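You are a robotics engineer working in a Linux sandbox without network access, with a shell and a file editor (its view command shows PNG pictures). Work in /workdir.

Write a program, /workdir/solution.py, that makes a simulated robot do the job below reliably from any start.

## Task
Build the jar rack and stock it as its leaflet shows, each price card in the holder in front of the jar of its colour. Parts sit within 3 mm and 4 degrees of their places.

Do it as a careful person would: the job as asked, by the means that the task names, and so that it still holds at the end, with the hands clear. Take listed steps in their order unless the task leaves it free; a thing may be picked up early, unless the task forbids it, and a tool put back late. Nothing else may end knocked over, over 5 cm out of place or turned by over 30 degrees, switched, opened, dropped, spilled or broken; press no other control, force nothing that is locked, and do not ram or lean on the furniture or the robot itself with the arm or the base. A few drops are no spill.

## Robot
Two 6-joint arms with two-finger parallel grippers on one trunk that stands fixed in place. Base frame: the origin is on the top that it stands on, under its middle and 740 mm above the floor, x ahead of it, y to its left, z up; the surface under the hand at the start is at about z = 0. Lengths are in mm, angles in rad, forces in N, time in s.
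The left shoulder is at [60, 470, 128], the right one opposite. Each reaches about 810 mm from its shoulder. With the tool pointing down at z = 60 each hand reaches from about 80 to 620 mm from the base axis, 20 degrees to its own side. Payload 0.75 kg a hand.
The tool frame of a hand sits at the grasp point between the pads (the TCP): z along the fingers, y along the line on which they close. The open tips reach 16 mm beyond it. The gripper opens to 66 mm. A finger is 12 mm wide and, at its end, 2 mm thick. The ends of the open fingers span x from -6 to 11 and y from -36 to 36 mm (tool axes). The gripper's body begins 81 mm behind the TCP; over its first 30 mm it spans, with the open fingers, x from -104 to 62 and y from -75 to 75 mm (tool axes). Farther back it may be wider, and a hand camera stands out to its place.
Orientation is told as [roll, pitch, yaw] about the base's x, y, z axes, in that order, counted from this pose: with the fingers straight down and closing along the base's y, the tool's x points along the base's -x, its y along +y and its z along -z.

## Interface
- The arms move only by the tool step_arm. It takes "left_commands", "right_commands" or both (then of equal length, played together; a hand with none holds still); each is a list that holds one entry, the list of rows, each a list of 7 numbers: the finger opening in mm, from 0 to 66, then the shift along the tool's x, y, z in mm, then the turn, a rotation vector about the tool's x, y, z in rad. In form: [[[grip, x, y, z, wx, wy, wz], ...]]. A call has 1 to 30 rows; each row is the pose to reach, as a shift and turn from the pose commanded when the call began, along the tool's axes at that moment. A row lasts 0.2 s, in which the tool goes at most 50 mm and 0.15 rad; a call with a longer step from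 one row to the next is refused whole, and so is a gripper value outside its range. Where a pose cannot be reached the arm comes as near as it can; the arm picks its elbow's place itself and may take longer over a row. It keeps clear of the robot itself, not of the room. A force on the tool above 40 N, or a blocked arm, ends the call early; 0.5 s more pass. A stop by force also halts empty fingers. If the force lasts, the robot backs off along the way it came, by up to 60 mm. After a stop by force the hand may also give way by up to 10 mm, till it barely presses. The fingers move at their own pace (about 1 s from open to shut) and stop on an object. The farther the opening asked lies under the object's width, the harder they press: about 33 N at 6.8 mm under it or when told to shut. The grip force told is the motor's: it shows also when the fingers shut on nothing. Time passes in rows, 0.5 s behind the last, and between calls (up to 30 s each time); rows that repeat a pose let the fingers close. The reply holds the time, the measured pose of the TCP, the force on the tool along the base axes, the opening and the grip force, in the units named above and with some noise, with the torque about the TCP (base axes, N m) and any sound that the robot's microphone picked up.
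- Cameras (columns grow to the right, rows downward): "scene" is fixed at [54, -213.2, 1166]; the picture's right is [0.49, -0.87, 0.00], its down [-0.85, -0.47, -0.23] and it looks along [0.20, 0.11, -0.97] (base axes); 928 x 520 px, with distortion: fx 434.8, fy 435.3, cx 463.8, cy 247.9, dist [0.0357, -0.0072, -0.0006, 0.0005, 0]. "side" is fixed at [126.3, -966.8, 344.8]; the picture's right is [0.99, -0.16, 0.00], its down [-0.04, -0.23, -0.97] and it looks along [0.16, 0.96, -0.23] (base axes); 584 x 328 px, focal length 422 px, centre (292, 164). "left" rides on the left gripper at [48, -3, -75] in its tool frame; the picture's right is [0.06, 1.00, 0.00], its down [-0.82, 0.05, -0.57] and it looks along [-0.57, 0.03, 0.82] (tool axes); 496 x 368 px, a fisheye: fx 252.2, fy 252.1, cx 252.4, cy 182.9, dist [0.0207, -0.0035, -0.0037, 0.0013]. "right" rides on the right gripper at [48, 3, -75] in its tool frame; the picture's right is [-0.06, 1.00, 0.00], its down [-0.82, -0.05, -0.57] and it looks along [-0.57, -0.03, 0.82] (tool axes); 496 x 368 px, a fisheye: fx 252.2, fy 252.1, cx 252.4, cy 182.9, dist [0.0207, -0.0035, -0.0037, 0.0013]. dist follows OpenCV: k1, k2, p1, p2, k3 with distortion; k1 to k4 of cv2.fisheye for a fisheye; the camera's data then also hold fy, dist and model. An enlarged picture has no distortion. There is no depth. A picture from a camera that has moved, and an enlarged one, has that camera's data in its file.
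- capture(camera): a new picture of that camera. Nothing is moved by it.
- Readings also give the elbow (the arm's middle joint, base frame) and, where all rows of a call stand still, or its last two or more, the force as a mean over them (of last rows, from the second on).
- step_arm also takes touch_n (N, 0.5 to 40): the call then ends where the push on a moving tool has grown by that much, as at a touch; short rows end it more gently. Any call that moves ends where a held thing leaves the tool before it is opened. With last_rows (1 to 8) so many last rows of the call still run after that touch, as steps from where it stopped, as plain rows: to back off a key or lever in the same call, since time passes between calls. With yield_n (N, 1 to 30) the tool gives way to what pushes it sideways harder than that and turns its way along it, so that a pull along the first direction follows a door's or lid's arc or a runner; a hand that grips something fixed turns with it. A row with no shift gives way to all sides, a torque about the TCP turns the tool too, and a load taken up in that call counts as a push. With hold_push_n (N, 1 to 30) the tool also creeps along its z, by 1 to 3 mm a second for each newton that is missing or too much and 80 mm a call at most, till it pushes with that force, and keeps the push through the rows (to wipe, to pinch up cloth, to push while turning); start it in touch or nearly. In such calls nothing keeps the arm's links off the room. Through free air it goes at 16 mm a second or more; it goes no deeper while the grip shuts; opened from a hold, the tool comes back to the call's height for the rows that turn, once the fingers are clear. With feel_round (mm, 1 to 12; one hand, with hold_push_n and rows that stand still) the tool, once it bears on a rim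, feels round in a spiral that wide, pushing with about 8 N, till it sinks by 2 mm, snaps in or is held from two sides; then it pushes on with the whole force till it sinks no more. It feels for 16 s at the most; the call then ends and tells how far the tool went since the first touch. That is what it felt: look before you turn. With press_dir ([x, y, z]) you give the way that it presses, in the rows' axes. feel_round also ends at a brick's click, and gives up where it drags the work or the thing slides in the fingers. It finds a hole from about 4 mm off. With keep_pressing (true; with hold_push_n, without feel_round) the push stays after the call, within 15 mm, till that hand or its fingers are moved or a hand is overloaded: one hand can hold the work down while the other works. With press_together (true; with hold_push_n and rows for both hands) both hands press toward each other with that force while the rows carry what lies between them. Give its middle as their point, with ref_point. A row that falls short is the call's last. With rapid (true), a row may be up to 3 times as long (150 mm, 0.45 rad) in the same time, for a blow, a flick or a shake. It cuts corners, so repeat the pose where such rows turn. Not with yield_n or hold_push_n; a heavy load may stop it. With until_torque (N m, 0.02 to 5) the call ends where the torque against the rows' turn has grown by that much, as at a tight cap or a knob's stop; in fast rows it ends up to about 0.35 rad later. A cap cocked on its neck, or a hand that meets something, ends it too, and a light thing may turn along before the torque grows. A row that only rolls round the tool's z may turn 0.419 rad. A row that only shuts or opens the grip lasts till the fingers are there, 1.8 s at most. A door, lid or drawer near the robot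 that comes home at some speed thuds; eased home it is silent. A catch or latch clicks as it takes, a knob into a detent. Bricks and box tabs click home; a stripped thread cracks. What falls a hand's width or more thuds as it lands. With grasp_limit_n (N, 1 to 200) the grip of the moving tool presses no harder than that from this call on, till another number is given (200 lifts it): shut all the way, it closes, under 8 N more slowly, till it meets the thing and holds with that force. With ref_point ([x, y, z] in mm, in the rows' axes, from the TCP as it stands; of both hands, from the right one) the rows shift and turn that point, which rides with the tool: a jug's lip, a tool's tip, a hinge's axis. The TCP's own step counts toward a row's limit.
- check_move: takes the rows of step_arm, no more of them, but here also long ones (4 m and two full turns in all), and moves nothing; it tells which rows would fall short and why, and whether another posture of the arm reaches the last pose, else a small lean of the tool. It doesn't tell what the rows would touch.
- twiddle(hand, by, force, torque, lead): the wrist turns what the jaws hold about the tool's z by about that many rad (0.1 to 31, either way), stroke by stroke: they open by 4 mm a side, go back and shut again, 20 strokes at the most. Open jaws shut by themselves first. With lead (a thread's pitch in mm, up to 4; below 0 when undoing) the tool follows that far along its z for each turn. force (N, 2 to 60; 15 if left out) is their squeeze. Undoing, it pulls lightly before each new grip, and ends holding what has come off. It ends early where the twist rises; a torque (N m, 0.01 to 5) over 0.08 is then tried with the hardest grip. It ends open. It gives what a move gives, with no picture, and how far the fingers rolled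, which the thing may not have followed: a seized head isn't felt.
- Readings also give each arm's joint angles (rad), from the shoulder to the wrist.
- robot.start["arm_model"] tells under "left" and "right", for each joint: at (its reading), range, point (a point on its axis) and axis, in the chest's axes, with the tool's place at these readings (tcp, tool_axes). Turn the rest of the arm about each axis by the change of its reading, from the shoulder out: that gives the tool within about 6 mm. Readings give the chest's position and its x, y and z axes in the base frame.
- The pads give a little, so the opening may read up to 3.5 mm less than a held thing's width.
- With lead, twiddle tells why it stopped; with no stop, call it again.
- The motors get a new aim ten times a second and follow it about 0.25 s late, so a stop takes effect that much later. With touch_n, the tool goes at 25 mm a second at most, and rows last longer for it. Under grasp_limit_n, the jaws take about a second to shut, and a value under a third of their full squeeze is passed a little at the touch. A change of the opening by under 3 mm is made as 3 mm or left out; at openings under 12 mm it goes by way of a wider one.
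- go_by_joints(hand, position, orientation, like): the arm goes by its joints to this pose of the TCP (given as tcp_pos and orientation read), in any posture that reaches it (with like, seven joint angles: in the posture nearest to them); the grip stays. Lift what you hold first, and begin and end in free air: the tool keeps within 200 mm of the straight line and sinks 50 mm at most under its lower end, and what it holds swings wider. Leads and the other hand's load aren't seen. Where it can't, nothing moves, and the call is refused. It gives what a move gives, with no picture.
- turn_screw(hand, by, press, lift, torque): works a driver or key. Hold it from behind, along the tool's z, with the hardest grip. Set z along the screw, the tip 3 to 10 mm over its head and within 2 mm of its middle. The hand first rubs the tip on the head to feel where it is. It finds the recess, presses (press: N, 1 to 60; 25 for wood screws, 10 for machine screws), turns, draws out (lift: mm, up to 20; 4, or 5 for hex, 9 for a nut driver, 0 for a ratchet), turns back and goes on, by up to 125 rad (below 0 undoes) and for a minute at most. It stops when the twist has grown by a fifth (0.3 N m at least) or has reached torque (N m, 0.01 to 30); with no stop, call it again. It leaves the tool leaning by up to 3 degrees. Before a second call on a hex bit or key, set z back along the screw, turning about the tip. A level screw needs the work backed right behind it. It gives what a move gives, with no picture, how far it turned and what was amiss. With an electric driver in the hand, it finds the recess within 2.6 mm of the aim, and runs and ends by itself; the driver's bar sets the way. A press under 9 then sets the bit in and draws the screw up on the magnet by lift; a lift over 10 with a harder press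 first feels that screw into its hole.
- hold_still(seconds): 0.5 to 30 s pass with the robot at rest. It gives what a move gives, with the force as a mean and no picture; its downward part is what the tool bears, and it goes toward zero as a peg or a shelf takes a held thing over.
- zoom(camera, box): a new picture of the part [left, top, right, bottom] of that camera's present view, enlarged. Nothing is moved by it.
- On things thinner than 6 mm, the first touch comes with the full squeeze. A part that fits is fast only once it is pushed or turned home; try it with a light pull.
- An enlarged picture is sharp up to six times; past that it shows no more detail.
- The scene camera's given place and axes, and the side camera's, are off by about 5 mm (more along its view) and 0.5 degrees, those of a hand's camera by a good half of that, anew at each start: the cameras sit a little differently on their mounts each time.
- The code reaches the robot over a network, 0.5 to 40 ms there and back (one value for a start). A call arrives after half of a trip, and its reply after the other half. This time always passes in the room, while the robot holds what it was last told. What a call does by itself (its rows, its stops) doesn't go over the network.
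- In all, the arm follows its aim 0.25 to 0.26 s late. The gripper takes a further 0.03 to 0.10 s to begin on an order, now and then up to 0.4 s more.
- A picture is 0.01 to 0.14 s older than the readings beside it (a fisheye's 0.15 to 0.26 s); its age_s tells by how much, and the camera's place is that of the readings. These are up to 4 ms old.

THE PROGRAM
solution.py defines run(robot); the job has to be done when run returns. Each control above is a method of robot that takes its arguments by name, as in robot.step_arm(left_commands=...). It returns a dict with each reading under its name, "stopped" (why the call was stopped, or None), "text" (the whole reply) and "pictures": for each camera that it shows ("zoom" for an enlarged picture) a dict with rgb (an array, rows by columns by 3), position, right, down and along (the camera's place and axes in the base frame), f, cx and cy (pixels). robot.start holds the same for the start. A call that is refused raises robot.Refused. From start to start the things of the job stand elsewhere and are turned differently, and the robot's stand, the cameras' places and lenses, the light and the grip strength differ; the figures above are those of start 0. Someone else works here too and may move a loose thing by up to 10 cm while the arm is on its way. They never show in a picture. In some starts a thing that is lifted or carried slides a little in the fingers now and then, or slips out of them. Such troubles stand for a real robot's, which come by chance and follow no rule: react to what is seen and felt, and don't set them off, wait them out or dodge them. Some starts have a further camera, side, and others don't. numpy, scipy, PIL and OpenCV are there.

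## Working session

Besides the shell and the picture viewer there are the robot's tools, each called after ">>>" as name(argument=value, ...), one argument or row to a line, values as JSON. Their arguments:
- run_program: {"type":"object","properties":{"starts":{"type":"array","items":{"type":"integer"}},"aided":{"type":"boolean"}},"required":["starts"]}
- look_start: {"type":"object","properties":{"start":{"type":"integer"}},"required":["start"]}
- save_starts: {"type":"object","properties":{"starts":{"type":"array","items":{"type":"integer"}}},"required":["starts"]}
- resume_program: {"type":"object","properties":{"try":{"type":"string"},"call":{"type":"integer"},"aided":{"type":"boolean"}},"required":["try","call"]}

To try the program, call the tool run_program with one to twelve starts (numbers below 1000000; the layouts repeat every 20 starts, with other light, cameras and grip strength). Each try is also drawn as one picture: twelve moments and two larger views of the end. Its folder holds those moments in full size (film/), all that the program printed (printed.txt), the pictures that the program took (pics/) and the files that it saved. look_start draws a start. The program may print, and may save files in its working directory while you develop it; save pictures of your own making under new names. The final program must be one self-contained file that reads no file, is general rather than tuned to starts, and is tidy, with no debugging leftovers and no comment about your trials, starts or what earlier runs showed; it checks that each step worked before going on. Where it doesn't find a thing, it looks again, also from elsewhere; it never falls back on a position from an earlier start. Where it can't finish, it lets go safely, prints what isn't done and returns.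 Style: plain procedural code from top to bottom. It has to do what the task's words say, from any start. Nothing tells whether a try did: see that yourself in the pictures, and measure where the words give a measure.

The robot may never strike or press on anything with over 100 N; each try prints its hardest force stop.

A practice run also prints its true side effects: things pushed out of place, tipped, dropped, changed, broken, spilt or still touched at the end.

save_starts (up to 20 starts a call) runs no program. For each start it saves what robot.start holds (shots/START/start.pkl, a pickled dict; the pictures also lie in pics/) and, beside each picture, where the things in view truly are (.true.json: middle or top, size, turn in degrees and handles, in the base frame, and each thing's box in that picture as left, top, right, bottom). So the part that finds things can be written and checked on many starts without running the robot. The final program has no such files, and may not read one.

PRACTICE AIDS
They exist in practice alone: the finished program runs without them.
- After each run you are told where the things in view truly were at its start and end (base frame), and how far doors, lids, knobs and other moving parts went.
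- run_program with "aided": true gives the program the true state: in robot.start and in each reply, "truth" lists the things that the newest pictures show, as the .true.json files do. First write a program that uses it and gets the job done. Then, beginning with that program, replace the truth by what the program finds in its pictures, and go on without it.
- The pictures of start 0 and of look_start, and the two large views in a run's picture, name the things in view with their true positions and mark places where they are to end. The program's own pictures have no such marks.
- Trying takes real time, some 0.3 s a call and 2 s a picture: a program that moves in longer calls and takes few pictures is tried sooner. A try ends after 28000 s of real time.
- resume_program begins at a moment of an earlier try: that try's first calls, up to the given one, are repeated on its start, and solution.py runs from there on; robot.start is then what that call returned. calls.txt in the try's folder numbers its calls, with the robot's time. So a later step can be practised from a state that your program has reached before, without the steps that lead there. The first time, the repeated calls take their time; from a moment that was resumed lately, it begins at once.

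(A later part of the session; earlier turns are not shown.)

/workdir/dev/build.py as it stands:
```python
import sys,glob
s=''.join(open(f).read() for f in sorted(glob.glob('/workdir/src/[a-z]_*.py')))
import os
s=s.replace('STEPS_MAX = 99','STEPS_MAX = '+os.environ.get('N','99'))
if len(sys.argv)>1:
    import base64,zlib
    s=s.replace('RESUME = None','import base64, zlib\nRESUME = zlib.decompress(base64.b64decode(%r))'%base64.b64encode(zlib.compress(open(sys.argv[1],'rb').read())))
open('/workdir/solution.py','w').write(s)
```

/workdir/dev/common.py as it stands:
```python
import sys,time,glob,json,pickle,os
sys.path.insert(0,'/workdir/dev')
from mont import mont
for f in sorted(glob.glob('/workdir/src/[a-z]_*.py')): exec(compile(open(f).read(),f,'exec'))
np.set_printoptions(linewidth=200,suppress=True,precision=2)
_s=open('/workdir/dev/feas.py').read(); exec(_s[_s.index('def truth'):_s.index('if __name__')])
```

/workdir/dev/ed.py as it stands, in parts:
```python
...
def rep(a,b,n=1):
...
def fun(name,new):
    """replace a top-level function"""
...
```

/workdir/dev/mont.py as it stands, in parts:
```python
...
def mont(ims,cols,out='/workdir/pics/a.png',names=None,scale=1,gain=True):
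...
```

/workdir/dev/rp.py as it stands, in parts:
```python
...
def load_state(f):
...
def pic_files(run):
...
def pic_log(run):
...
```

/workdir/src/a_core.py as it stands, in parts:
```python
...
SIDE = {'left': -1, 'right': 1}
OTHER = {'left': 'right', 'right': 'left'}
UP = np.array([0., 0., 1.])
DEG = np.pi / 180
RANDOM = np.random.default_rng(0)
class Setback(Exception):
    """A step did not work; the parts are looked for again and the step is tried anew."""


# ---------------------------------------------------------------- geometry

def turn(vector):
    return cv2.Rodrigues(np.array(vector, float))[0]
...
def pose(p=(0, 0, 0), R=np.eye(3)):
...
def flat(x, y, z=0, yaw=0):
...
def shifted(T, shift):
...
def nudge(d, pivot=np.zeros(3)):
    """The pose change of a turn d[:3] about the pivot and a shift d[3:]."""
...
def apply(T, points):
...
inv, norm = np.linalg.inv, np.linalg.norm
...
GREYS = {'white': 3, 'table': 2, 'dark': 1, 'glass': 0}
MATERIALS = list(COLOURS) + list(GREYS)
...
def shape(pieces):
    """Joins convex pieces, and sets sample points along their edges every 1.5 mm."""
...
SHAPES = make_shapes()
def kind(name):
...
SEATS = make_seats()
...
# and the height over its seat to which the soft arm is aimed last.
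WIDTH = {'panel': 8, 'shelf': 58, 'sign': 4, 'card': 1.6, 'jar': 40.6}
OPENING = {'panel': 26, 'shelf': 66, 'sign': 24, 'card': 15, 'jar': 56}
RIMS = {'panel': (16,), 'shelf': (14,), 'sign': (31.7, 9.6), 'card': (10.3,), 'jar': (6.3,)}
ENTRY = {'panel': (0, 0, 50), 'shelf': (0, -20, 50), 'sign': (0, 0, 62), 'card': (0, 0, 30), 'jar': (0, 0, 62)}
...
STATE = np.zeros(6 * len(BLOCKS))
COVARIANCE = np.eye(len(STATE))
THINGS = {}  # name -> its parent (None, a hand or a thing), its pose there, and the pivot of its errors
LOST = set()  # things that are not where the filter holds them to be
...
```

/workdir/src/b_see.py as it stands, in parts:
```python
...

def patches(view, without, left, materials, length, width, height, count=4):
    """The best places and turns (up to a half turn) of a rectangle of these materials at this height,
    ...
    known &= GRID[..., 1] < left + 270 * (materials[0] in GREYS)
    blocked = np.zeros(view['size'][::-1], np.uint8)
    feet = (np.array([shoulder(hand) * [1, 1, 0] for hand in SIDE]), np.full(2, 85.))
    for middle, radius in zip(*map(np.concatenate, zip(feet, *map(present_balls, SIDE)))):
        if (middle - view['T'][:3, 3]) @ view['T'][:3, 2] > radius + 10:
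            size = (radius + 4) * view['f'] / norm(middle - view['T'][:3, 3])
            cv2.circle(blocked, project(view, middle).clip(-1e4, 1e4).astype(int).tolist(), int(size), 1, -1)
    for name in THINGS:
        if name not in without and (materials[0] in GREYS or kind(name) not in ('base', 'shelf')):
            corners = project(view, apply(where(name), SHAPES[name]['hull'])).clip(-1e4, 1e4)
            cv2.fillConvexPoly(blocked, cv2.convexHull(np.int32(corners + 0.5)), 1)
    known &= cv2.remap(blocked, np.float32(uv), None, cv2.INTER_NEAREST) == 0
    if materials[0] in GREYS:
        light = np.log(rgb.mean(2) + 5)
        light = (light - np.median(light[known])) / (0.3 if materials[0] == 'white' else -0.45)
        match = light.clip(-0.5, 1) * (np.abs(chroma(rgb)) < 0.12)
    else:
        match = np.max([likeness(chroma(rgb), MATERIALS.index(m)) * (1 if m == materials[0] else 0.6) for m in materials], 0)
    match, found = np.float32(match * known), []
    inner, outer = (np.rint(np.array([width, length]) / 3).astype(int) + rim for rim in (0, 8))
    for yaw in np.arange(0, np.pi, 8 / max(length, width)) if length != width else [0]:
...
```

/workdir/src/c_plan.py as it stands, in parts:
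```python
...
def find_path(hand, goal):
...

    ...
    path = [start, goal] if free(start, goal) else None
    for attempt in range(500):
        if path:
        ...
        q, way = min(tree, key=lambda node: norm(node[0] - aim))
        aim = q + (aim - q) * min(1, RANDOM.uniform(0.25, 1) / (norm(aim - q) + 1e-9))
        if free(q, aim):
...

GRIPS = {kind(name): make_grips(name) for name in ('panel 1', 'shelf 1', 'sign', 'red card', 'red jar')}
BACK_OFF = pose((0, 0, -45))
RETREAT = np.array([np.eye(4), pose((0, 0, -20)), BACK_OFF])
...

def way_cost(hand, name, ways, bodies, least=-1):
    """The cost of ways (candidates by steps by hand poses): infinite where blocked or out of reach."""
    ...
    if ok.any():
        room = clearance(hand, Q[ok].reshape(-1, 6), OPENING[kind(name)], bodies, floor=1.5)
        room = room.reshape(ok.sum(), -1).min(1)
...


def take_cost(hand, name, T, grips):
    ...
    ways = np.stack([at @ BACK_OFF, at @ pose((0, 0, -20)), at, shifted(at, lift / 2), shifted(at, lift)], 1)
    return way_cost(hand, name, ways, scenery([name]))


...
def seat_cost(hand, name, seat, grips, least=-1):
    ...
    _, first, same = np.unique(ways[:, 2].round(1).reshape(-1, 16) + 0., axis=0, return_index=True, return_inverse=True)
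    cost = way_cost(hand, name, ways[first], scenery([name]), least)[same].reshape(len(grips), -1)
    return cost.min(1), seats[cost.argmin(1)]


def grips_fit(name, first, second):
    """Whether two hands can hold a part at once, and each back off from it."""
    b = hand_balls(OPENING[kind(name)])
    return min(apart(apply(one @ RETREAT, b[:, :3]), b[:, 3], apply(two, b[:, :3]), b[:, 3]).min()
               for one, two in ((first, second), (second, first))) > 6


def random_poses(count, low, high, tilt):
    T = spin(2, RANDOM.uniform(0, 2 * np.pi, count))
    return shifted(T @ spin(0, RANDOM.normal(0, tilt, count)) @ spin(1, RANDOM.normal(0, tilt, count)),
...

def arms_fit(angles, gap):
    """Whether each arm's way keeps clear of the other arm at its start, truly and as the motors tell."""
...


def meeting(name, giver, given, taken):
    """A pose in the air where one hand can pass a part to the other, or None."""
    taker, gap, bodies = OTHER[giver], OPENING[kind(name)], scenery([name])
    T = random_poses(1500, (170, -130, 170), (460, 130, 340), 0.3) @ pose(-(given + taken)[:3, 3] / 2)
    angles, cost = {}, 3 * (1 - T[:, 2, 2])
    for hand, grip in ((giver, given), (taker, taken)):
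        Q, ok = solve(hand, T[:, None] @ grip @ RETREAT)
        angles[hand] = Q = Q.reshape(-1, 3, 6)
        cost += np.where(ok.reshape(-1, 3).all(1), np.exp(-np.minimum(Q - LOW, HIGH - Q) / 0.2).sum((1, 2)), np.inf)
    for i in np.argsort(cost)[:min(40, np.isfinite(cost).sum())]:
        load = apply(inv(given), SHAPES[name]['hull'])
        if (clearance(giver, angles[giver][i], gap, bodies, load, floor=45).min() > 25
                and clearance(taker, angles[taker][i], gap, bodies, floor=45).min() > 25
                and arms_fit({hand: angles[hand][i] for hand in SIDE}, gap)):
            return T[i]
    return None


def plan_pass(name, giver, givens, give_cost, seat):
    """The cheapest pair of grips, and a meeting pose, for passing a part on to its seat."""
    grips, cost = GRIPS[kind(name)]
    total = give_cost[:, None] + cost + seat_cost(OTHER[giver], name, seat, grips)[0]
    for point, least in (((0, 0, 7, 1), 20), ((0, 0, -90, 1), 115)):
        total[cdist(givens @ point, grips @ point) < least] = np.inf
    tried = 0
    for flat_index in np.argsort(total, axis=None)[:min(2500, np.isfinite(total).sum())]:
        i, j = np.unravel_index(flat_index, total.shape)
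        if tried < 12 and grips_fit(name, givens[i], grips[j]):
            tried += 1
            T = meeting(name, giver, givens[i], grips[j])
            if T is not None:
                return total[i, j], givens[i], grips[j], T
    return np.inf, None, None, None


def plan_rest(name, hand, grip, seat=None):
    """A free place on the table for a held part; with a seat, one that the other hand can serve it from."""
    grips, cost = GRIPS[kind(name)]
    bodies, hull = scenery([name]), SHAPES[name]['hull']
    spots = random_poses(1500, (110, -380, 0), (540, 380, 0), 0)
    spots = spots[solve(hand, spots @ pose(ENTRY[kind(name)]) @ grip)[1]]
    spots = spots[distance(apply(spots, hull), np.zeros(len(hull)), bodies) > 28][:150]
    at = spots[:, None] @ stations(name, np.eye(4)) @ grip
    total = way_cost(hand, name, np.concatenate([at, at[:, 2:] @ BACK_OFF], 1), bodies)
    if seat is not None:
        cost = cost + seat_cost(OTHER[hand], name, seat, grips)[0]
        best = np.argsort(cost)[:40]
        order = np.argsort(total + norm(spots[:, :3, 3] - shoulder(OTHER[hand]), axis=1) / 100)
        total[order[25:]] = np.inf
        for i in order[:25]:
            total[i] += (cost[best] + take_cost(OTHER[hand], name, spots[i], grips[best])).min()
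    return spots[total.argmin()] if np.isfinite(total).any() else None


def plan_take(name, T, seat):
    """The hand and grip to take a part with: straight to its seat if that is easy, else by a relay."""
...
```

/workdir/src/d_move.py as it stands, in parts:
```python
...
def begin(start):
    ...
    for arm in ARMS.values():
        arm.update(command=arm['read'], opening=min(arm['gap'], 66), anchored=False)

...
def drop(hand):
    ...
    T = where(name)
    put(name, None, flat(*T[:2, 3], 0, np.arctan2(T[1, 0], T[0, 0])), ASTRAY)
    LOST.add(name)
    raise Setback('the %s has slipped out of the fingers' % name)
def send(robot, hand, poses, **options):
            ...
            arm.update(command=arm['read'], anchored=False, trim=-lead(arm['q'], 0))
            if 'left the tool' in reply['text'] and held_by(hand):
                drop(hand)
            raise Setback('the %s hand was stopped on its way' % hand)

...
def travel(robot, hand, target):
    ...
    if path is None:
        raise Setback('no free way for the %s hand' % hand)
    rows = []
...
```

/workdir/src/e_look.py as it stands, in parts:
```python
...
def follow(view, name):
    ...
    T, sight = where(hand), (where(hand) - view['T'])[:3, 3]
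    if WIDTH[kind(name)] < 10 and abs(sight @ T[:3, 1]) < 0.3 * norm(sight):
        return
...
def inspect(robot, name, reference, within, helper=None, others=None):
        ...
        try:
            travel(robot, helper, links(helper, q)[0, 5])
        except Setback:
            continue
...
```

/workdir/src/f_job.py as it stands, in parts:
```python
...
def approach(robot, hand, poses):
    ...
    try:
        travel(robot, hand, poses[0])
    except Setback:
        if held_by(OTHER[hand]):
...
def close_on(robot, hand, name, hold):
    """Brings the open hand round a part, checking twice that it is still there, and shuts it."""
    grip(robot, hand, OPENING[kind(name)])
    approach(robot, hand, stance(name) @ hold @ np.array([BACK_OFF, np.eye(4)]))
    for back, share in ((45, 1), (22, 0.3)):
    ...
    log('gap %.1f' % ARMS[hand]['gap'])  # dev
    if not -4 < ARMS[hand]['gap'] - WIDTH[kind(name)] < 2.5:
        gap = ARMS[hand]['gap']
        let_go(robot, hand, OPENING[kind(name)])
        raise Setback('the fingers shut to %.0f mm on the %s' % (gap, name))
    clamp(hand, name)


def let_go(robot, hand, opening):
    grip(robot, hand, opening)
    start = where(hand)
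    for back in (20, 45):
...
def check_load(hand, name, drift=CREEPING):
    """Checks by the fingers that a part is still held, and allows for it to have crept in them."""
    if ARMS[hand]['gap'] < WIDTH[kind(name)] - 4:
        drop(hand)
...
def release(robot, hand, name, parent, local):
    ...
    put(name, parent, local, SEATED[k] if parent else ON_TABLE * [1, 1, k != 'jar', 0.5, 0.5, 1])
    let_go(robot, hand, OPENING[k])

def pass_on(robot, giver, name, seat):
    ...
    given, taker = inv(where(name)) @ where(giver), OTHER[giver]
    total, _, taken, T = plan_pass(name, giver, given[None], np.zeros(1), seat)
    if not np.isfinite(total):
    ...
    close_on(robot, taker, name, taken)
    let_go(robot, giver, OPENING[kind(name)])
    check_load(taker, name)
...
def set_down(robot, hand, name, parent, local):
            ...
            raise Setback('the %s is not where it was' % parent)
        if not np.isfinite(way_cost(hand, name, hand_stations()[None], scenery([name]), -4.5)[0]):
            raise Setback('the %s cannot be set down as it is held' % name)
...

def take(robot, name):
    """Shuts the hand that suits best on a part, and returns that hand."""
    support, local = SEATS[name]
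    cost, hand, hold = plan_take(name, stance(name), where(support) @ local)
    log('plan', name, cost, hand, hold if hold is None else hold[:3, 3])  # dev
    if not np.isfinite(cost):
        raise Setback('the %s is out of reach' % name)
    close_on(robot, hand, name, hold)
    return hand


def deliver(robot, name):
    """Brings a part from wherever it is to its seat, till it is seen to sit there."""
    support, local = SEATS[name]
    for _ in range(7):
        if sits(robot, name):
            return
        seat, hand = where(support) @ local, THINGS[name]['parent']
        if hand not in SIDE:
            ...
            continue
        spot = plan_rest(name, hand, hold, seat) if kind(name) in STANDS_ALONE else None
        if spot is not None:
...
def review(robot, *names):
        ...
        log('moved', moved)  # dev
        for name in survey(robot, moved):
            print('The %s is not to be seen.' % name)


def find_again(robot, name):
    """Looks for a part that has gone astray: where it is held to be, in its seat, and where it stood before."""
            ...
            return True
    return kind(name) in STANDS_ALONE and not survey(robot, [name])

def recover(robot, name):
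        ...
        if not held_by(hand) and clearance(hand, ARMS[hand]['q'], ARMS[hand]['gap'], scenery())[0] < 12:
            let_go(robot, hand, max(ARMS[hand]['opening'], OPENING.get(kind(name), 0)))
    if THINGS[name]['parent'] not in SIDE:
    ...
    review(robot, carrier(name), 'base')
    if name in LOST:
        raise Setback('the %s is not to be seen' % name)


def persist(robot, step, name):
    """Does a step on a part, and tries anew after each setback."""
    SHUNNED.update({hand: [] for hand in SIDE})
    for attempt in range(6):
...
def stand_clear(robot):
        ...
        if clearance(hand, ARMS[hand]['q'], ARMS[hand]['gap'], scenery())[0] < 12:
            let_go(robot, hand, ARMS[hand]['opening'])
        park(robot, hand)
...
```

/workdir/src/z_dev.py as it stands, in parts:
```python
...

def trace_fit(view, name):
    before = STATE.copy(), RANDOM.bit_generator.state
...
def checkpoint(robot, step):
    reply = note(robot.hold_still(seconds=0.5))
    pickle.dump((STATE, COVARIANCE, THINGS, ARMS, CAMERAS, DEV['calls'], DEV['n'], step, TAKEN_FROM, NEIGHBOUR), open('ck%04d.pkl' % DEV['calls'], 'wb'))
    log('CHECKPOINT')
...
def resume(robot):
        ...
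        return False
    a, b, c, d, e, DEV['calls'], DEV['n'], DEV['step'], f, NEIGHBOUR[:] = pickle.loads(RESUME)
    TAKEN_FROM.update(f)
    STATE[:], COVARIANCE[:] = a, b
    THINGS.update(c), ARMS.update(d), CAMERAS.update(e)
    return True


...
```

```bash
cd /workdir/dev; cat > t9.py <<'EOF'
from rp import *
run='026_start35'
n=[n for n,c,f,l in pic_log(run) if int(l.split()[0])<=159][-1]
a=load_state(f'{run}/s%03d.pkl'%n); print(a[6]); NEIGHBOUR[1,3]=340
print({h:(ARMS[h]['q'],ARMS[h]['gap'],held_by(h)) for h in SIDE})
hand='left'; q=ARMS[hand]['q']
goal=solve(hand,parking(hand))[0][0]
NEIGHBOUR[1,3]=450
for up,back in ((0,0),)+EXITS:
    Q,ok=solve(hand, shifted(links(hand,q)[0,5]@pose((0,0,-back)),UP*up))
    print(up,back,ok,Q[0],clearance(hand,Q,ARMS[hand]['gap'],scenery([None]),load_of(hand),present_balls('right'),45),clearance(hand,Q,ARMS[hand]['gap'],[],floor=45))
print(where('left'),where('right'))
for i in range(4):
    t=time.time(); p=find_path(hand,goal); print(p is not None and len(p),time.time()-t)
EOF
OMP_NUM_THREADS=1 python3 t9.py
```

```text
159
{'left': (array([ 1.43,  0.67,  0.86, -1.16,  1.31, -2.15]), 26.0, None), 'right': (array([ 1.16, -0.  ,  1.44, -0.86,  1.29,  1.64]), 7.0, 'panel 1')}
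0 0 [ True] [ 1.43  0.67  0.86 -1.16  1.31 -2.15] [11.98] [40.]
45 0 [ True] [ 1.43  0.71  0.65 -1.12  1.39 -2.32] [-1.93] [40.]
0 45 [ True] [ 1.5   0.62  0.9  -1.17  1.39 -2.14] [17.41] [40.]
90 0 [False] [ 1.43  0.86  0.2  -1.09  1.52 -2.59] [-18.9] [40.]
0 100 [ True] [ 1.6   0.58  0.9  -1.18  1.49 -2.13] [-32.84] [40.]
70 70 [ True] [ 1.55  0.71  0.47 -1.15  1.57 -2.44] [-5.71] [40.]
135 0 [False] [ 1.43  0.8   0.2  -1.08  1.55 -2.64] [5.11] [39.11]
180 0 [False] [ 1.43  0.74  0.2  -1.08  1.58 -2.69] [6.81] [34.62]
[[  0.26  -0.31   0.92 317.07]
 [ -0.49  -0.86  -0.15 -86.63]
 [  0.83  -0.41  -0.37 262.7 ]
 [  0.     0.     0.     1.  ]] [[  -0.59    0.31    0.75  368.89]
 [   0.5     0.86    0.04 -140.99]
 [  -0.64    0.4    -0.66  338.01]
 [   0.      0.      0.      1.  ]]
False 2.8124425411224365
False 2.804081916809082
4 2.5187573432922363
False 2.6383254528045654
```

```bash
cd /workdir; python3 - <<'EOF'
import sys; sys.path.insert(0,'dev')
exec(open('dev/rp.py').read())
run='026_start34'
L=pic_log(run)
import re
def pick(key,cam,k=0):
    c=[(n,f,l) for n,cc,f,l in L if cc in cam and re.search(key+r' (\S+)/(\d+)',l)]
    c.sort(key=lambda x:-int(re.search(key+r' (\S+)/(\d+)',x[2]).group(2)))
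    return c[k][0]
ims=[]
for key,cam,k in (('greencard',('left','right'),0),('pinkcard',('left','right'),0),('redcard',('left','right'),1),('greenjar',('left','right'),0),('purplejar',('left','right'),1),('sign',('left','right'),0),('sign',('left','right'),3),('yellowcard',('scene',),0)):
    n=pick(key,cam,k); a=load_state(f'{run}/s%03d.pkl'%n); ims.append(cv2.imread(pic_files(run)[a[6]]))
ims=[cv2.resize(i,None,fx=400/i.shape[0],fy=400/i.shape[0])[:,:500] for i in ims]
mont(ims,4)
EOF
```

```text
(no output)
```

View /workdir/pics/a.png

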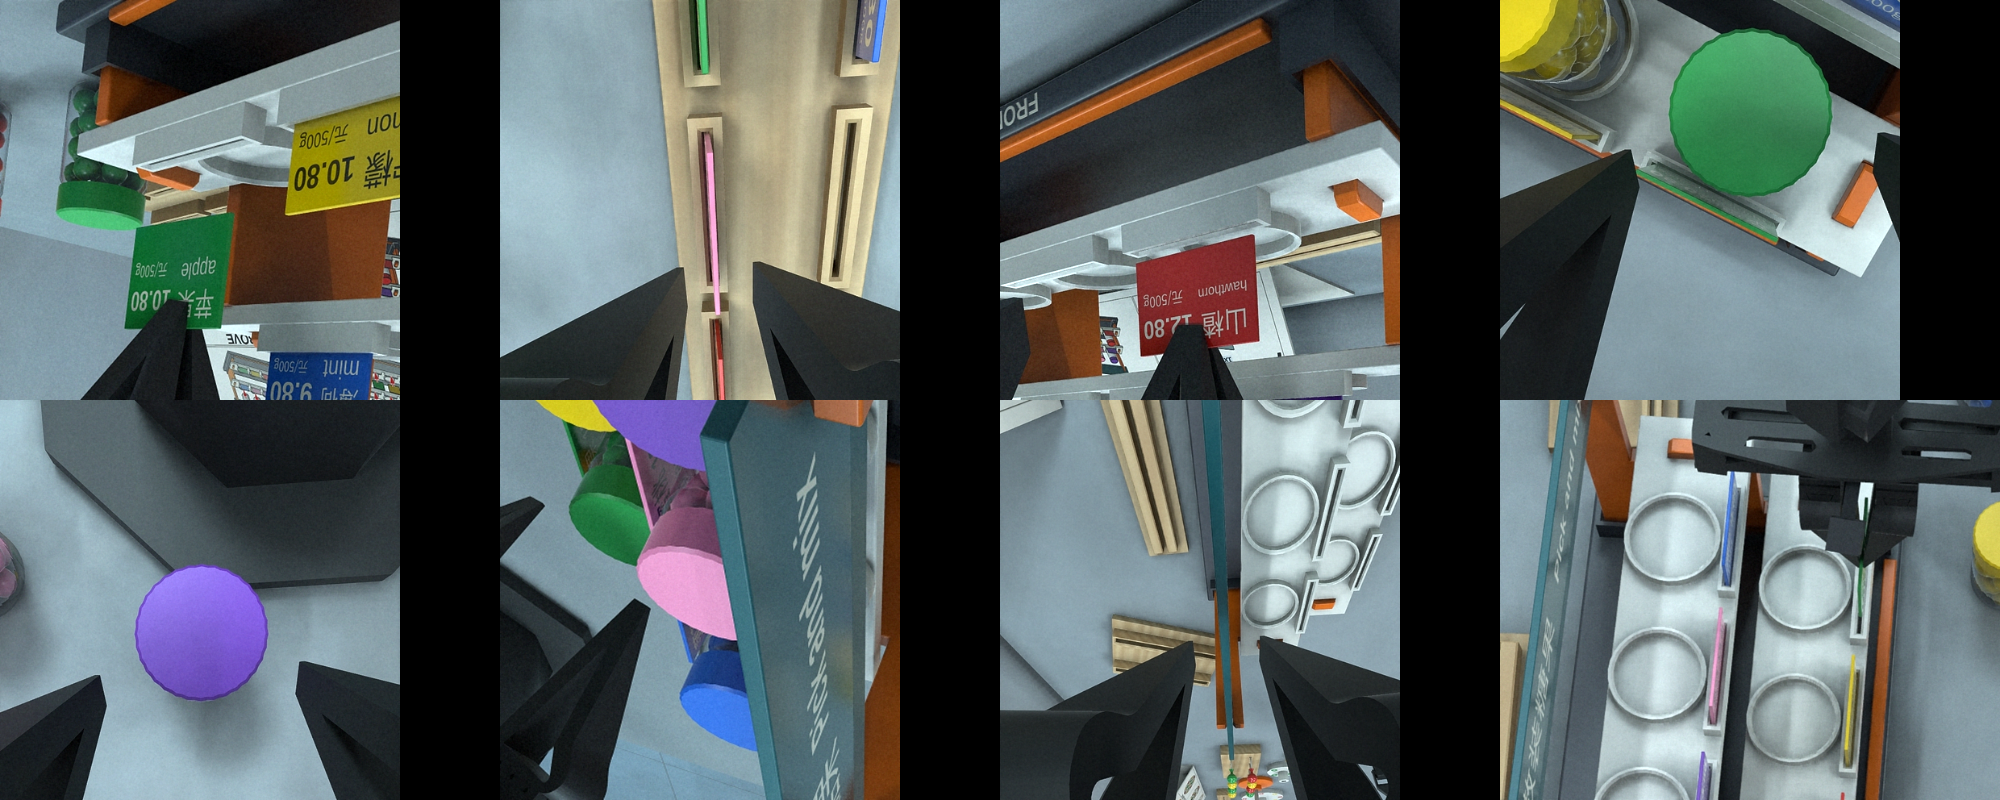

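```bash
cd /workdir; cp -r src /tmp/src_026; cat > /tmp/e7.py <<'EOF'
from ed import *
rep('''    """A step did not work; the parts are looked for again and the step is tried anew."""
''','''    """A step did not work; the parts are looked for again and the step is tried anew."""


class NoWay(Setback):
    """No free way was found; nothing has moved."""
''')
rep("raise Setback('no free way for the %s hand' % hand)","raise NoWay('no free way for the %s hand' % hand)")
rep('''        travel(robot, hand, poses[0])
    except Setback:''','''        travel(robot, hand, poses[0])
    except NoWay:''')
rep('''            travel(robot, helper, links(helper, q)[0, 5])
        except Setback:''','''            travel(robot, helper, links(helper, q)[0, 5])
        except NoWay:''')
rep('''            if 'left the tool' in reply['text'] and held_by(hand):
                drop(hand)
''','''            for holder in SIDE:
                if held_by(holder) and holder + ' hand): the held thing left the tool' in reply['text']:
                    drop(holder)
''')
rep('''    put(name, None, flat(*T[:2, 3], 0, np.arctan2(T[1, 0], T[0, 0])), ASTRAY)
''','''    put(name, None, shifted(T, -UP * apply(T, SHAPES[name]['hull'])[:, 2].min()), ASTRAY)
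''')
# --- jaws per style
rep('''WIDTH = {'panel': 8, 'shelf': 58, 'sign': 4, 'card': 1.6, 'jar': 40.6}
OPENING = {'panel': 26, 'shelf': 66, 'sign': 24, 'card': 15, 'jar': 56}
''','''WIDTH = {'panel': 8, 'shelf': 58, 'sign': 4, 'card': 1.6, 'jar': 40.6, 'flat panel': 22.2, 'flat sign': 55, 'flat card': 34}
OPENING = {'panel': 26, 'shelf': 66, 'sign': 24, 'card': 15, 'jar': 56, 'flat panel': 40, 'flat sign': 66, 'flat card': 48}
''')
rep('''GRIPS = {kind(name): make_grips(name) for name in ('panel 1', 'shelf 1', 'sign', 'red card', 'red jar')}
''','''def make_flat_grips(name):
    """Poses of the hand on the edges of a part that lies flat, from either side, with their costs."""
    spots, closing, face = {'panel': ([(0, 64, z) for z in (112, 130, 150)], 1, 0),
                            'sign': ([(s, 0, 27.5) for s in (0, -30, 30, -60, 60)], 2, 1),
                            'card': ([(s, 0, 17) for s in (-14, 14, 0)], 2, 1)}[kind(name)]
    grips, costs = [], []
    for i, depth, lean, side, flip in itertools.product(range(len(spots)), (8, 3, 0.3), range(-30, 31, 10), (1, -1), (1, -1)):
        across = np.eye(3)[closing] * flip
        along = turn(across * lean * DEG) @ np.eye(3)[face] * side
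        grips.append(pose(spots[i] + (depth - 16) * along, np.c_[np.cross(across, along), across, along]))
        costs.append(0.7 * i + 3 - depth / 3 + (lean / 12) ** 2)
    return np.array(grips), np.array(costs)


def style(name, hold):
    """How a part is gripped: in the usual way, or by its edges after it has come to lie flat."""
    usual = abs(hold[{'panel': 0}.get(kind(name), 1), 1]) > 0.7
    return kind(name) if usual or kind(name) in STANDS_ALONE else 'flat ' + kind(name)


GRIPS = {kind(name): make_grips(name) for name in ('panel 1', 'shelf 1', 'sign', 'red card', 'red jar')}
GRIPS.update({'flat ' + kind(name): make_flat_grips(name) for name in ('panel 1', 'sign', 'red card')})
''')
rep('''def way_cost(hand, name, ways, bodies, least=-1):''','''def way_cost(hand, gap, ways, bodies, least=-1):''')
rep("Q[ok].reshape(-1, 6), OPENING[kind(name)], bodies, floor=1.5)","Q[ok].reshape(-1, 6), gap, bodies, floor=1.5)")
rep('''    return way_cost(hand, name, ways, scenery([name]))''','''    k = style(name, grips[0])
    return way_cost(hand, OPENING[k], ways, scenery([name]), -1 if k == kind(name) else -2.5)''')
rep('''    cost = way_cost(hand, name, ways[first], scenery([name]), least)[same].reshape(len(grips), -1)
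    return cost.min(1), seats[cost.argmin(1)]''','''    cost = way_cost(hand, OPENING[kind(name)], ways[first], scenery([name]), least)[same].reshape(len(grips), -1)
    return cost.min(1) + (0 if style(name, grips[0]) == kind(name) else np.inf), seats[cost.argmin(1)]''')
rep("total = way_cost(hand, name, np.concatenate(","total = way_cost(hand, OPENING[kind(name)], np.concatenate(")
rep("way_cost(hand, name, hand_stations()[None]","way_cost(hand, OPENING[kind(name)], hand_stations()[None]")
fun('grips_fit','''
def grips_fit(name, first, second):
    """Whether two hands can hold a part at once, and each back off from it."""
    for one, two in ((first, second), (second, first)):
        a, b = (hand_balls(OPENING[style(name, grip)]) for grip in (one, two))
        if apart(apply(one @ RETREAT, a[:, :3]), a[:, 3], apply(two, b[:, :3]), b[:, 3]).min() < 6:
            return False
    return True
''')
fun('arms_fit','''
def arms_fit(angles, gaps):
    """Whether each arm's way keeps clear of the other arm at its start, truly and as the motors tell."""
    for hand, (frames, least) in itertools.product(SIDE, ((links, 0), (chain, 10))):
        (way, radii), (other, _) = (arm_balls(frames(arm, angles[arm]), gaps[arm]) for arm in (hand, OTHER[hand]))
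        k = radii > least
        room = apart(way[:, k], radii[k], other[0, k], radii[k])
        if room.min() < 5 + 0.7 * least or room[-1] < 25:
            return False
    return True
''')
fun('meeting','''
def meeting(name, giver, given, taken):
    """A pose in the air where one hand can pass a part to the other, and each can leave; or None."""
    holds, bodies = {giver: given, OTHER[giver]: taken}, scenery([name])
    gaps = {hand: OPENING[style(name, hold)] for hand, hold in holds.items()}
    T = random_poses(2000, (170, -130, 170), (460, 130, 340), 0.35) @ pose(-(given + taken)[:3, 3] / 2)
    angles, cost = {}, 3 * (1 - T[:, 2, 2])
    for hand, hold in holds.items():
        Q, ok = solve(hand, T[:, None] @ hold @ np.r_[RETREAT, [pose((0, 0, -100))]])
        angles[hand] = Q = Q.reshape(-1, 4, 6)
        cost += np.where(ok.reshape(-1, 4).all(1), np.exp(-np.minimum(Q - LOW, HIGH - Q) / 0.2).sum((1, 2)) / 2, np.inf)
    for i in np.argsort(cost)[:min(40, np.isfinite(cost).sum())]:
        Q, part = {hand: angles[hand][i] for hand in SIDE}, [(SHAPES[name], T[i])]
        if (apply(T[i], SHAPES[name]['hull'])[:, 2].min() > 70
                and distance(apply(T[i:i + 1], SHAPES[name]['hull']), np.zeros(len(SHAPES[name]['hull'])), bodies)[0] > 30
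                and all(clearance(hand, Q[hand], gaps[hand], bodies, floor=45).min() > 25 for hand in SIDE)
                and all(clearance(hand, Q[hand][-1], gaps[hand], part)[0] > 15 for hand in SIDE) and arms_fit(Q, gaps)):
            return T[i]
    return None
''')
fun('plan_pass','''
def plan_pass(name, giver, givens, give_cost, seat):
    """The cheapest pair of grips, and a meeting pose, for passing a part on: so that the other hand
    can seat it, or else so that it can pass it back."""
    grips, cost = GRIPS[kind(name)]
    for onward in (seat_cost(OTHER[giver], name, seat, grips)[0], 25):
        total, tried = give_cost[:, None] + cost + onward, 0
        for point, least in (((0, 0, 7, 1), 20), ((0, 0, -90, 1), 115)):
            total[cdist(givens @ point, grips @ point) < least] = np.inf
        for flat_index in np.argsort(total, axis=None)[:min(2000, np.isfinite(total).sum())]:
            i, j = np.unravel_index(flat_index, total.shape)
            if tried < 20 and grips_fit(name, givens[i], grips[j]):
                tried += 1
                T = meeting(name, giver, givens[i], grips[j])
                if T is not None:
                    return total[i, j], givens[i], grips[j], T
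    return np.inf, None, None, None
''')
fun('plan_rest','''
def plan_rest(name, hand, grip, seat=None):
    """A free place on the table for a held part; with a seat, one from which it can be brought there."""
    grips, cost = GRIPS[kind(name)]
    bodies, hull = scenery([name]), SHAPES[name]['hull']
    spots = random_poses(4000, (110, -420, 0), (540, 420, 0), 0)
    spots = spots[solve(hand, spots @ pose(ENTRY[kind(name)]) @ grip)[1]]
    spots = spots[distance(apply(spots, hull), np.zeros(len(hull)), bodies) > 28][:500]
    at = spots[:, None] @ stations(name, np.eye(4)) @ grip
    total = way_cost(hand, OPENING[kind(name)], np.concatenate([at, at[:, 2:] @ BACK_OFF], 1), bodies)
    if seat is not None:
        onward = {server: cost + seat_cost(server, name, seat, grips)[0] for server in SIDE}
        server = min(SIDE, key=lambda server: onward[server].min())
        best = np.argsort(onward[server])[:60]
        order = np.argsort(total + norm(spots[:, :3, 3] - shoulder(server), axis=1) / 60)
        total[order[30:]] = np.inf
        for i in order[:30]:
            total[i] += (onward[server][best] + take_cost(server, name, spots[i], grips[best])).min()
    return spots[total.argmin()] if np.isfinite(total).any() else None
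''')
fun('plan_take','''
def plan_take(name, T, seat, grips, cost):
    """The hand and grip to take a part with: straight to its seat if that is easy, else by a relay."""
    taking = {hand: cost + take_cost(hand, name, T, grips) for hand in SIDE}
    options = []
    for hand in SIDE:
        if np.isfinite(taking[hand]).any():
            total = taking[hand] + seat_cost(hand, name, seat, grips)[0]
            options.append((total.min(), hand, grips[total.argmin()]))
    if options and min(option[0] for option in options) > RELAY_COST:
        for _, hand, _ in list(options):
            if kind(name) in STANDS_ALONE:
                options.append((taking[hand].min() + RELAY_COST + 2, hand, grips[taking[hand].argmin()]))
            else:
                total, grip, _, _ = plan_pass(name, hand, grips, taking[hand], seat)
                options.append((total + RELAY_COST, hand, grip))
    return min(options, key=lambda option: option[0], default=(np.inf, None, None))
''')
rep("RANDOM.uniform(0.25, 1) / (norm(aim - q) + 1e-9))","np.exp(RANDOM.uniform(-2.2, 0)) / (norm(aim - q) + 1e-9))")
rep("    for attempt in range(500):","    for attempt in range(900):")
rep("        aim = q + (aim - q) * min(1, np.exp(RANDOM.uniform(-2.2, 0)) / (norm(aim - q) + 1e-9))","        stride = 1 if attempt < 2 * len(EXITS) else np.exp(RANDOM.uniform(-2.2, 0))\n        aim = q + (aim - q) * min(1, stride / (norm(aim - q) + 1e-9))")
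fun('take','''
def take(robot, name):
    """Shuts the hand that suits best on a part, and returns that hand."""
    support, local = SEATS[name]
    for k in (kind(name), 'flat ' + kind(name))[:1 if kind(name) in STANDS_ALONE else 2]:
        cost, hand, hold = plan_take(name, stance(name), where(support) @ local, *GRIPS[k])
        log('plan', name, cost, hand, hold if hold is None else hold[:3, 3])  # dev
        if np.isfinite(cost):
            close_on(robot, hand, name, hold)
            return hand
    raise Setback('the %s is out of reach' % name)
''')
fun('clamp','''
def clamp(hand, name, hold):
    """Makes a part ride on the hand, lined up with the pads that have shut on it."""
    if THINGS[name]['parent'] not in SIDE:
        TAKEN_FROM[name] = THINGS[name]['parent'], inv(where(THINGS[name]['parent'])) @ where(name)
    local = inv(where(hand)) @ where(name)
    if kind(name) == 'jar':
        across = np.cross(local[:3, 2], np.cross([0, 1, 0], local[:3, 2]))
    else:
        across = local[:3, :3] @ hold[:3, 1]
    local = nudge(np.r_[np.cross(across * np.sign(across[1]), [0, 1, 0]), 0, 0, 0]) @ local
    local[1, 3] = 0 if kind(name) == 'jar' else inv(hold)[1, 3]
    looser = {'shelf': [8, 1, 1, 1, 1, 1], 'jar': [3, 0.6, 1, 1, 1, 1], 'panel': 1, 'sign': 1, 'card': 1}
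    put(name, hand, local, GRIPPED * looser.get(style(name, hold), [8, 3, 2, 1, 1, 1]))
''')
rep('''    grip(robot, hand, OPENING[kind(name)])
    approach(robot, hand, stance(name)''','''    k = ARMS[hand]['style'] = style(name, hold)
    grip(robot, hand, OPENING[k])
    approach(robot, hand, stance(name)''')
rep('''    if not -4 < ARMS[hand]['gap'] - WIDTH[kind(name)] < 2.5:
        gap = ARMS[hand]['gap']
        let_go(robot, hand, OPENING[kind(name)])
        raise Setback('the fingers shut to %.0f mm on the %s' % (gap, name))
    clamp(hand, name)''','''    if not -4 < ARMS[hand]['gap'] - WIDTH[k] < 2.5:
        gap = ARMS[hand]['gap']
        let_go(robot, hand)
        raise Setback('the fingers shut to %.0f mm on the %s' % (gap, name))
    clamp(hand, name, hold)''')
rep('''def let_go(robot, hand, opening):
    grip(robot, hand, opening)
''','''def let_go(robot, hand):
    grip(robot, hand, max(ARMS[hand]['opening'], OPENING[ARMS[hand]['style']]))
''')
rep("let_go(robot, hand, OPENING[k])","let_go(robot, hand)")
rep("let_go(robot, giver, OPENING[kind(name)])","let_go(robot, giver)")
rep("let_go(robot, hand, max(ARMS[hand]['opening'], OPENING.get(kind(name), 0)))","let_go(robot, hand)")
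rep("let_go(robot, hand, ARMS[hand]['opening'])","let_go(robot, hand)")
rep("opening=min(arm['gap'], 66), anchored=False)","opening=min(arm['gap'], 66), style='card', anchored=False)")
rep("if ARMS[hand]['gap'] < WIDTH[kind(name)] - 4:","if ARMS[hand]['gap'] < WIDTH[ARMS[hand]['style']] - 4:")
rep('''    if WIDTH[kind(name)] < 10 and abs(sight @ T[:3, 1]) < 0.3 * norm(sight):''','''    if WIDTH[ARMS[hand]['style']] < 10 and abs(sight @ T[:3, 1]) < 0.3 * norm(sight):''')
# --- the search for a fallen part
rep('''    if materials[0] in GREYS:
        light = np.log(rgb.mean(2) + 5)
        light = (light - np.median(light[known])) / (0.3 if materials[0] == 'white' else -0.45)
        match = light.clip(-0.5, 1) * (np.abs(chroma(rgb)) < 0.12)
    else:
        match = np.max([likeness(chroma(rgb), MATERIALS.index(m)) * (1 if m == materials[0] else 0.6) for m in materials], 0)
    match, found = np.float32(match * known), []
''','''    match, found = matching(rgb, known, materials), []
''')
rep('''    blocked = np.zeros(view['size'][::-1], np.uint8)
    feet = (np.array([shoulder(hand) * [1, 1, 0] for hand in SIDE]), np.full(2, 85.))
    for middle, radius in zip(*map(np.concatenate, zip(feet, *map(present_balls, SIDE)))):
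        if (middle - view['T'][:3, 3]) @ view['T'][:3, 2] > radius + 10:
            size = (radius + 4) * view['f'] / norm(middle - view['T'][:3, 3])
            cv2.circle(blocked, project(view, middle).clip(-1e4, 1e4).astype(int).tolist(), int(size), 1, -1)
    for name in THINGS:
        if name not in without and (materials[0] in GREYS or kind(name) not in ('base', 'shelf')):
            corners = project(view, apply(where(name), SHAPES[name]['hull'])).clip(-1e4, 1e4)
            cv2.fillConvexPoly(blocked, cv2.convexHull(np.int32(corners + 0.5)), 1)
    known &= cv2.remap(blocked, np.float32(uv), None, cv2.INTER_NEAREST) == 0
''','''    others = [name for name in THINGS if name not in without and (materials[0] in GREYS or kind(name) not in ('base', 'shelf'))]
    known &= cv2.remap(covered(view, others), np.float32(uv), None, cv2.INTER_NEAREST) == 0
''')
rep('''def patches(view, without''','''def covered(view, names):
    """A mask of the pixels that the arms and the named things take up."""
    mask = np.zeros(view['size'][::-1], np.uint8)
    feet = (np.array([shoulder(hand) * [1, 1, 0] for hand in SIDE]), np.full(2, 85.))
    for middle, radius in zip(*map(np.concatenate, zip(feet, *map(present_balls, SIDE)))):
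        if (middle - view['T'][:3, 3]) @ view['T'][:3, 2] > radius + 40:
            size = (radius + 4) * view['f'] / norm(middle - view['T'][:3, 3])
            cv2.circle(mask, project(view, middle).clip(-1e4, 1e4).astype(int).tolist(), int(size), 1, -1)
    for name in names:
        corners = project(view, apply(where(name), SHAPES[name]['hull'])).clip(-1e4, 1e4)
        cv2.fillConvexPoly(mask, cv2.convexHull(np.int32(corners + 0.5)), 1)
    return mask


def matching(rgb, known, materials):
    """How well the known pixels match the first of the materials, or less so one of the others."""
    if materials[0] in GREYS:
        light = np.log(rgb.mean(2) + 5)
        light = (light - np.median(light[known])) / (0.3 if materials[0] == 'white' else -0.45)
        return np.float32(light.clip(-0.5, 1) * (np.abs(chroma(rgb)) < 0.12) * known)
    likenesses = [likeness(chroma(rgb), MATERIALS.index(m)) * (1 if m == materials[0] else 0.6) for m in materials]
    return np.float32(np.max(likenesses, 0) * known)


def patches(view, without''')
s=open('/workdir/src/b_see.py').read()+'''

def stain(view, name, near):
    """The pixels of the patch that has a part's colour and size and belongs to no other thing, near
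    a place. Also gives the pixels that tell nothing, and how many pixels there are to a mm."""
    S, scale = SHAPES[name], view['f'] / norm(near - view['T'][:3, 3])
    unknown = covered(view, [other for other in THINGS if other != name and 'stand' not in other
                             and other.split()[0] == name.split()[0]]) > 0
    mask = np.uint8(matching(view['image'], ~unknown, [MATERIALS[S['material'][0]]]) > 0.5)
    mask = cv2.morphologyEx(mask, cv2.MORPH_CLOSE, np.ones((int(6 * scale) | 1,) * 2))
    count, labels, stats, middles = cv2.connectedComponentsWithStats(cv2.morphologyEx(mask, cv2.MORPH_OPEN, np.ones((3, 3))))
    size = np.sort(np.ptp(S['bounds'], axis=0))[1:] * scale
    ratio = stats[:, cv2.CC_STAT_AREA] / (0.5 * size.prod())
    score = np.minimum(ratio, 2 / ratio).clip(0, 1) * np.exp(-norm(middles - project(view, near), axis=1) / scale / 300)
    best = score[1:].argmax() + 1 if count > 1 else 0
    if not best or score[best] < 0.06:
        return None
    return np.isin(labels, 1 + np.flatnonzero(norm(middles[1:] - middles[best], axis=1) < 0.6 * size[1])), unknown, scale


def sight_line(view, pixels, near):
    """The point on the line of sight through the middle of some pixels that lies as high as a given one."""
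    middle, point = np.argwhere(pixels).mean(0)[::-1], np.array(near, float)
    for _ in range(8):
        slope = project(view, point + np.eye(3)[:2]) - project(view, point)
        point[:2] += np.linalg.solve(slope.T, middle - project(view, point)).clip(-80, 80)
    return point


def free_poses(views, stains, name, near):
    """Poses of any tilt in which a part fills its patches in the views, the best first."""
    S = SHAPES[name]
    points = RANDOM.uniform(*S['bounds'], (6000, 3))
    points = points[(np.maximum.reduceat(points @ S['normal'].T - S['offset'], S['first'], 1) < 0).any(1)][:110]
    middle, size, targets = points.mean(0), np.ptp(S['bounds'], axis=0).max(), []
    for view, (pixels, unknown, scale) in zip(views, stains):
        samples = RANDOM.choice(np.argwhere(pixels)[:, ::-1], 60) / scale
        targets.append((view, scale, cv2.distanceTransform(np.uint8(~pixels & ~unknown), cv2.DIST_L2, 3) / scale, np.float32(samples)))

    def misfits(T):
        X = apply(T, points - middle)
        total = (-2 - X[..., 2].min(1)).clip(0)
        for view, scale, gaps, samples in targets:
            uv = project(view, X).clip(0, view['size'] - 1)
            total += gaps[uv[..., 1].astype(int), uv[..., 0].astype(int)].clip(0, size / 4).mean(1)
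            total += cdist(uv.reshape(-1, 2) / scale, samples).reshape(len(T), -1, 60).min(1).clip(size / 25, size / 4).mean(1)
        return total

    def tries(count, angle, shift):
        T = shifted(np.tile(np.eye(4), (count, 1, 1)), RANDOM.normal(0, shift, (count, 3)))
        T[:, :3, :3] = Rotation.from_rotvec(RANDOM.normal(0, angle, (count, 3))).as_matrix()
        return T

    heights = np.array([sight_line(views[0], stains[0][0], near * [1, 1, 0] + UP * z) for z in range(0, 200, 5)])
    middles = np.argwhere(stains[-1][0]).mean(0)[::-1]
    start = heights[norm(project(views[-1], heights) - middles, axis=1).argmin() if len(views) > 1 else 3]
    T = shifted(tries(1500, 2.5, size / 20), start)
    T = T[np.argsort(misfits(T))[:40]]
    for scale in np.geomspace(1, 0.06, 24):
        changes = tries(16 * len(T), 0.3 * scale, (4 + size / 15) * scale).reshape(len(T), 16, 4, 4)
        changes[:, 0] = np.eye(4)
        changes[..., :3, :3], changes[..., :3, 3] = changes[..., :3, :3] @ T[:, None, :3, :3], changes[..., :3, 3] + T[:, None, :3, 3]
        cost = misfits(changes.reshape(-1, 4, 4)).reshape(len(T), 16)
        T = changes[range(len(T)), cost.argmin(1)]
    kept = []
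    for candidate in T[np.argsort(cost.min(1))]:
        axes = np.s_[:3, 2:3] if kind(name) == 'jar' else np.s_[:3, :3]
        if all(norm((candidate - other)[axes]) > 0.4 for other in kept):
            kept.append(candidate)
    return [T @ pose(-middle) for T in kept[:6]]
'''
open('/workdir/src/b_see.py','w').write(s)
rep('''def find_again(robot, name):''','''def find_fallen(robot, name):
    """Looks for a part that may lie anyhow, from afar with the scene camera and then with a hand's."""
    near, reach = hull_of(name).mean(0) * [1, 1, 0] + UP * 25, 60 + np.ptp(SHAPES[name]['bounds'], axis=0).max() / 2
    corners = np.array(list(itertools.product((-1, 1), (-1, 1), (0, 0.5))))
    view = snap(robot, 'scene')
    patch = stain(view, name, near)
    if patch:
        near = sight_line(view, patch[0], near)
    put(name, None, flat(0, 0, -500), ASTRAY)
    views = [snap(robot, 'scene', near + reach * corners)]
    hand = min(SIDE, key=lambda hand: norm(near - shoulder(hand)))
    Q = viewpoints(hand, near, 130 + reach, 200 + reach, 1500)
    sights = (links(hand, Q)[:, 5] @ CAMERAS[hand]['mount'])[:, :3, 3] - near
    sights /= norm(sights, axis=1)[:, None]
    overhead = views[0]['T'][:3, 3] - near
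    grip(robot, hand, 66)
    travel(robot, hand, links(hand, Q[(np.abs(sights @ overhead / norm(overhead) - 0.8) - sights[:, 2]).argmin()])[0, 5])
    views.append(snap(robot, hand, near + reach * corners))
    absorb(views[1])
    stains = [stain(view, name, near) for view in views]
    trace_stains(views, stains, name, near)  # dev
    if stains[1]:
        poses = free_poses(*zip(*[pair for pair in zip(views, stains) if pair[1]]), name, near)
        if try_guesses(views[1], name, [(None, T, ASTRAY) for T in poses], 0.45):
            put(name, None, where(name), ASTRAY)
            return agreement(inspect(robot, name, None, 1.5, hand), [name])[0] > 0.45
    put(name, None, flat(*near[:2]), ASTRAY)
    return False


def find_again(robot, name):''')
rep('''    return kind(name) in STANDS_ALONE and not survey(robot, [name])''','''    return find_fallen(robot, name) or kind(name) in STANDS_ALONE and not survey(robot, [name])''')
rep('''def trace_fit(view, name):''','''def trace_stains(views, stains, name, near):
    pickle.dump((STATE, COVARIANCE, THINGS, ARMS, CAMERAS, views, name, near), open('f%04d.pkl' % DEV['calls'], 'wb'))


def trace_fit(view, name):''')
rep("step, TAKEN_FROM, NEIGHBOUR), open","step, TAKEN_FROM, NEIGHBOUR, LOST), open")
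rep("DEV['step'], f, NEIGHBOUR[:] = pickle.loads(RESUME)","DEV['step'], f, NEIGHBOUR[:], *g = pickle.loads(RESUME)\n    LOST.update(*g)")
rep("    THINGS.update(c), ARMS.update(d), CAMERAS.update(e)\n","    THINGS.update(c), ARMS.update(d), CAMERAS.update(e)\n    [arm.setdefault('style', 'panel') for arm in ARMS.values()]\n")
rep('''    for _ in range(7):
        if sits(robot, name):''','''    for _ in range(7):
        if name in LOST:
            raise Setback('the %s is not to be seen' % name)
        if sits(robot, name):''')
rep('''    if name in LOST:
        raise Setback('the %s is not to be seen' % name)


def persist''','''

def persist''')
rep('''        for name in survey(robot, moved):
            print('The %s is not to be seen.' % name)''','''        LOST.update(survey(robot, moved))''')
EOF
PYTHONPATH=dev python3 /tmp/e7.py && python3 dev/build.py && python3 dev/fake.py; sed -n '/^def recover/,/^def get_ready/p' src/f_job.py
```

```text
unused local stains in trace_stains
unused local head in trace_move
unused local reply in checkpoint
unused local robot in resume
unused top {'os'}
def recover(robot, name):
    """Brings the hands clear after a setback, and looks where things are now."""
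    for hand in SIDE:
        if not held_by(hand) and clearance(hand, ARMS[hand]['q'], ARMS[hand]['gap'], scenery())[0] < 12:
            let_go(robot, hand)
    if THINGS[name]['parent'] not in SIDE:
        for hand in SIDE:
            park(robot, hand)
    if (name in LOST or THINGS[name]['parent'] in THINGS) and len(family(name)) == 1:
        if not find_again(robot, name):
            log('LOST', name)  # dev
    review(robot, carrier(name), 'base')


def persist(robot, step, name):
    """Does a step on a part, and tries anew after each setback."""
    SHUNNED.update({hand: [] for hand in SIDE})
    for attempt in range(6):
        try:
            if attempt:
                recover(robot, name)
            return step(robot, name)
        except (Setback, robot.Refused) as setback:
            for hand in SIDE:
                SHUNNED[hand].append(ARMS[hand]['q'])
            log('SETBACK', setback, traceback.extract_tb(setback.__traceback__)[-2].name)  # dev
            print('Setback: %s.' % setback)
    raise Setback('the %s cannot be put in its place' % name)


def get_ready(robot):
```

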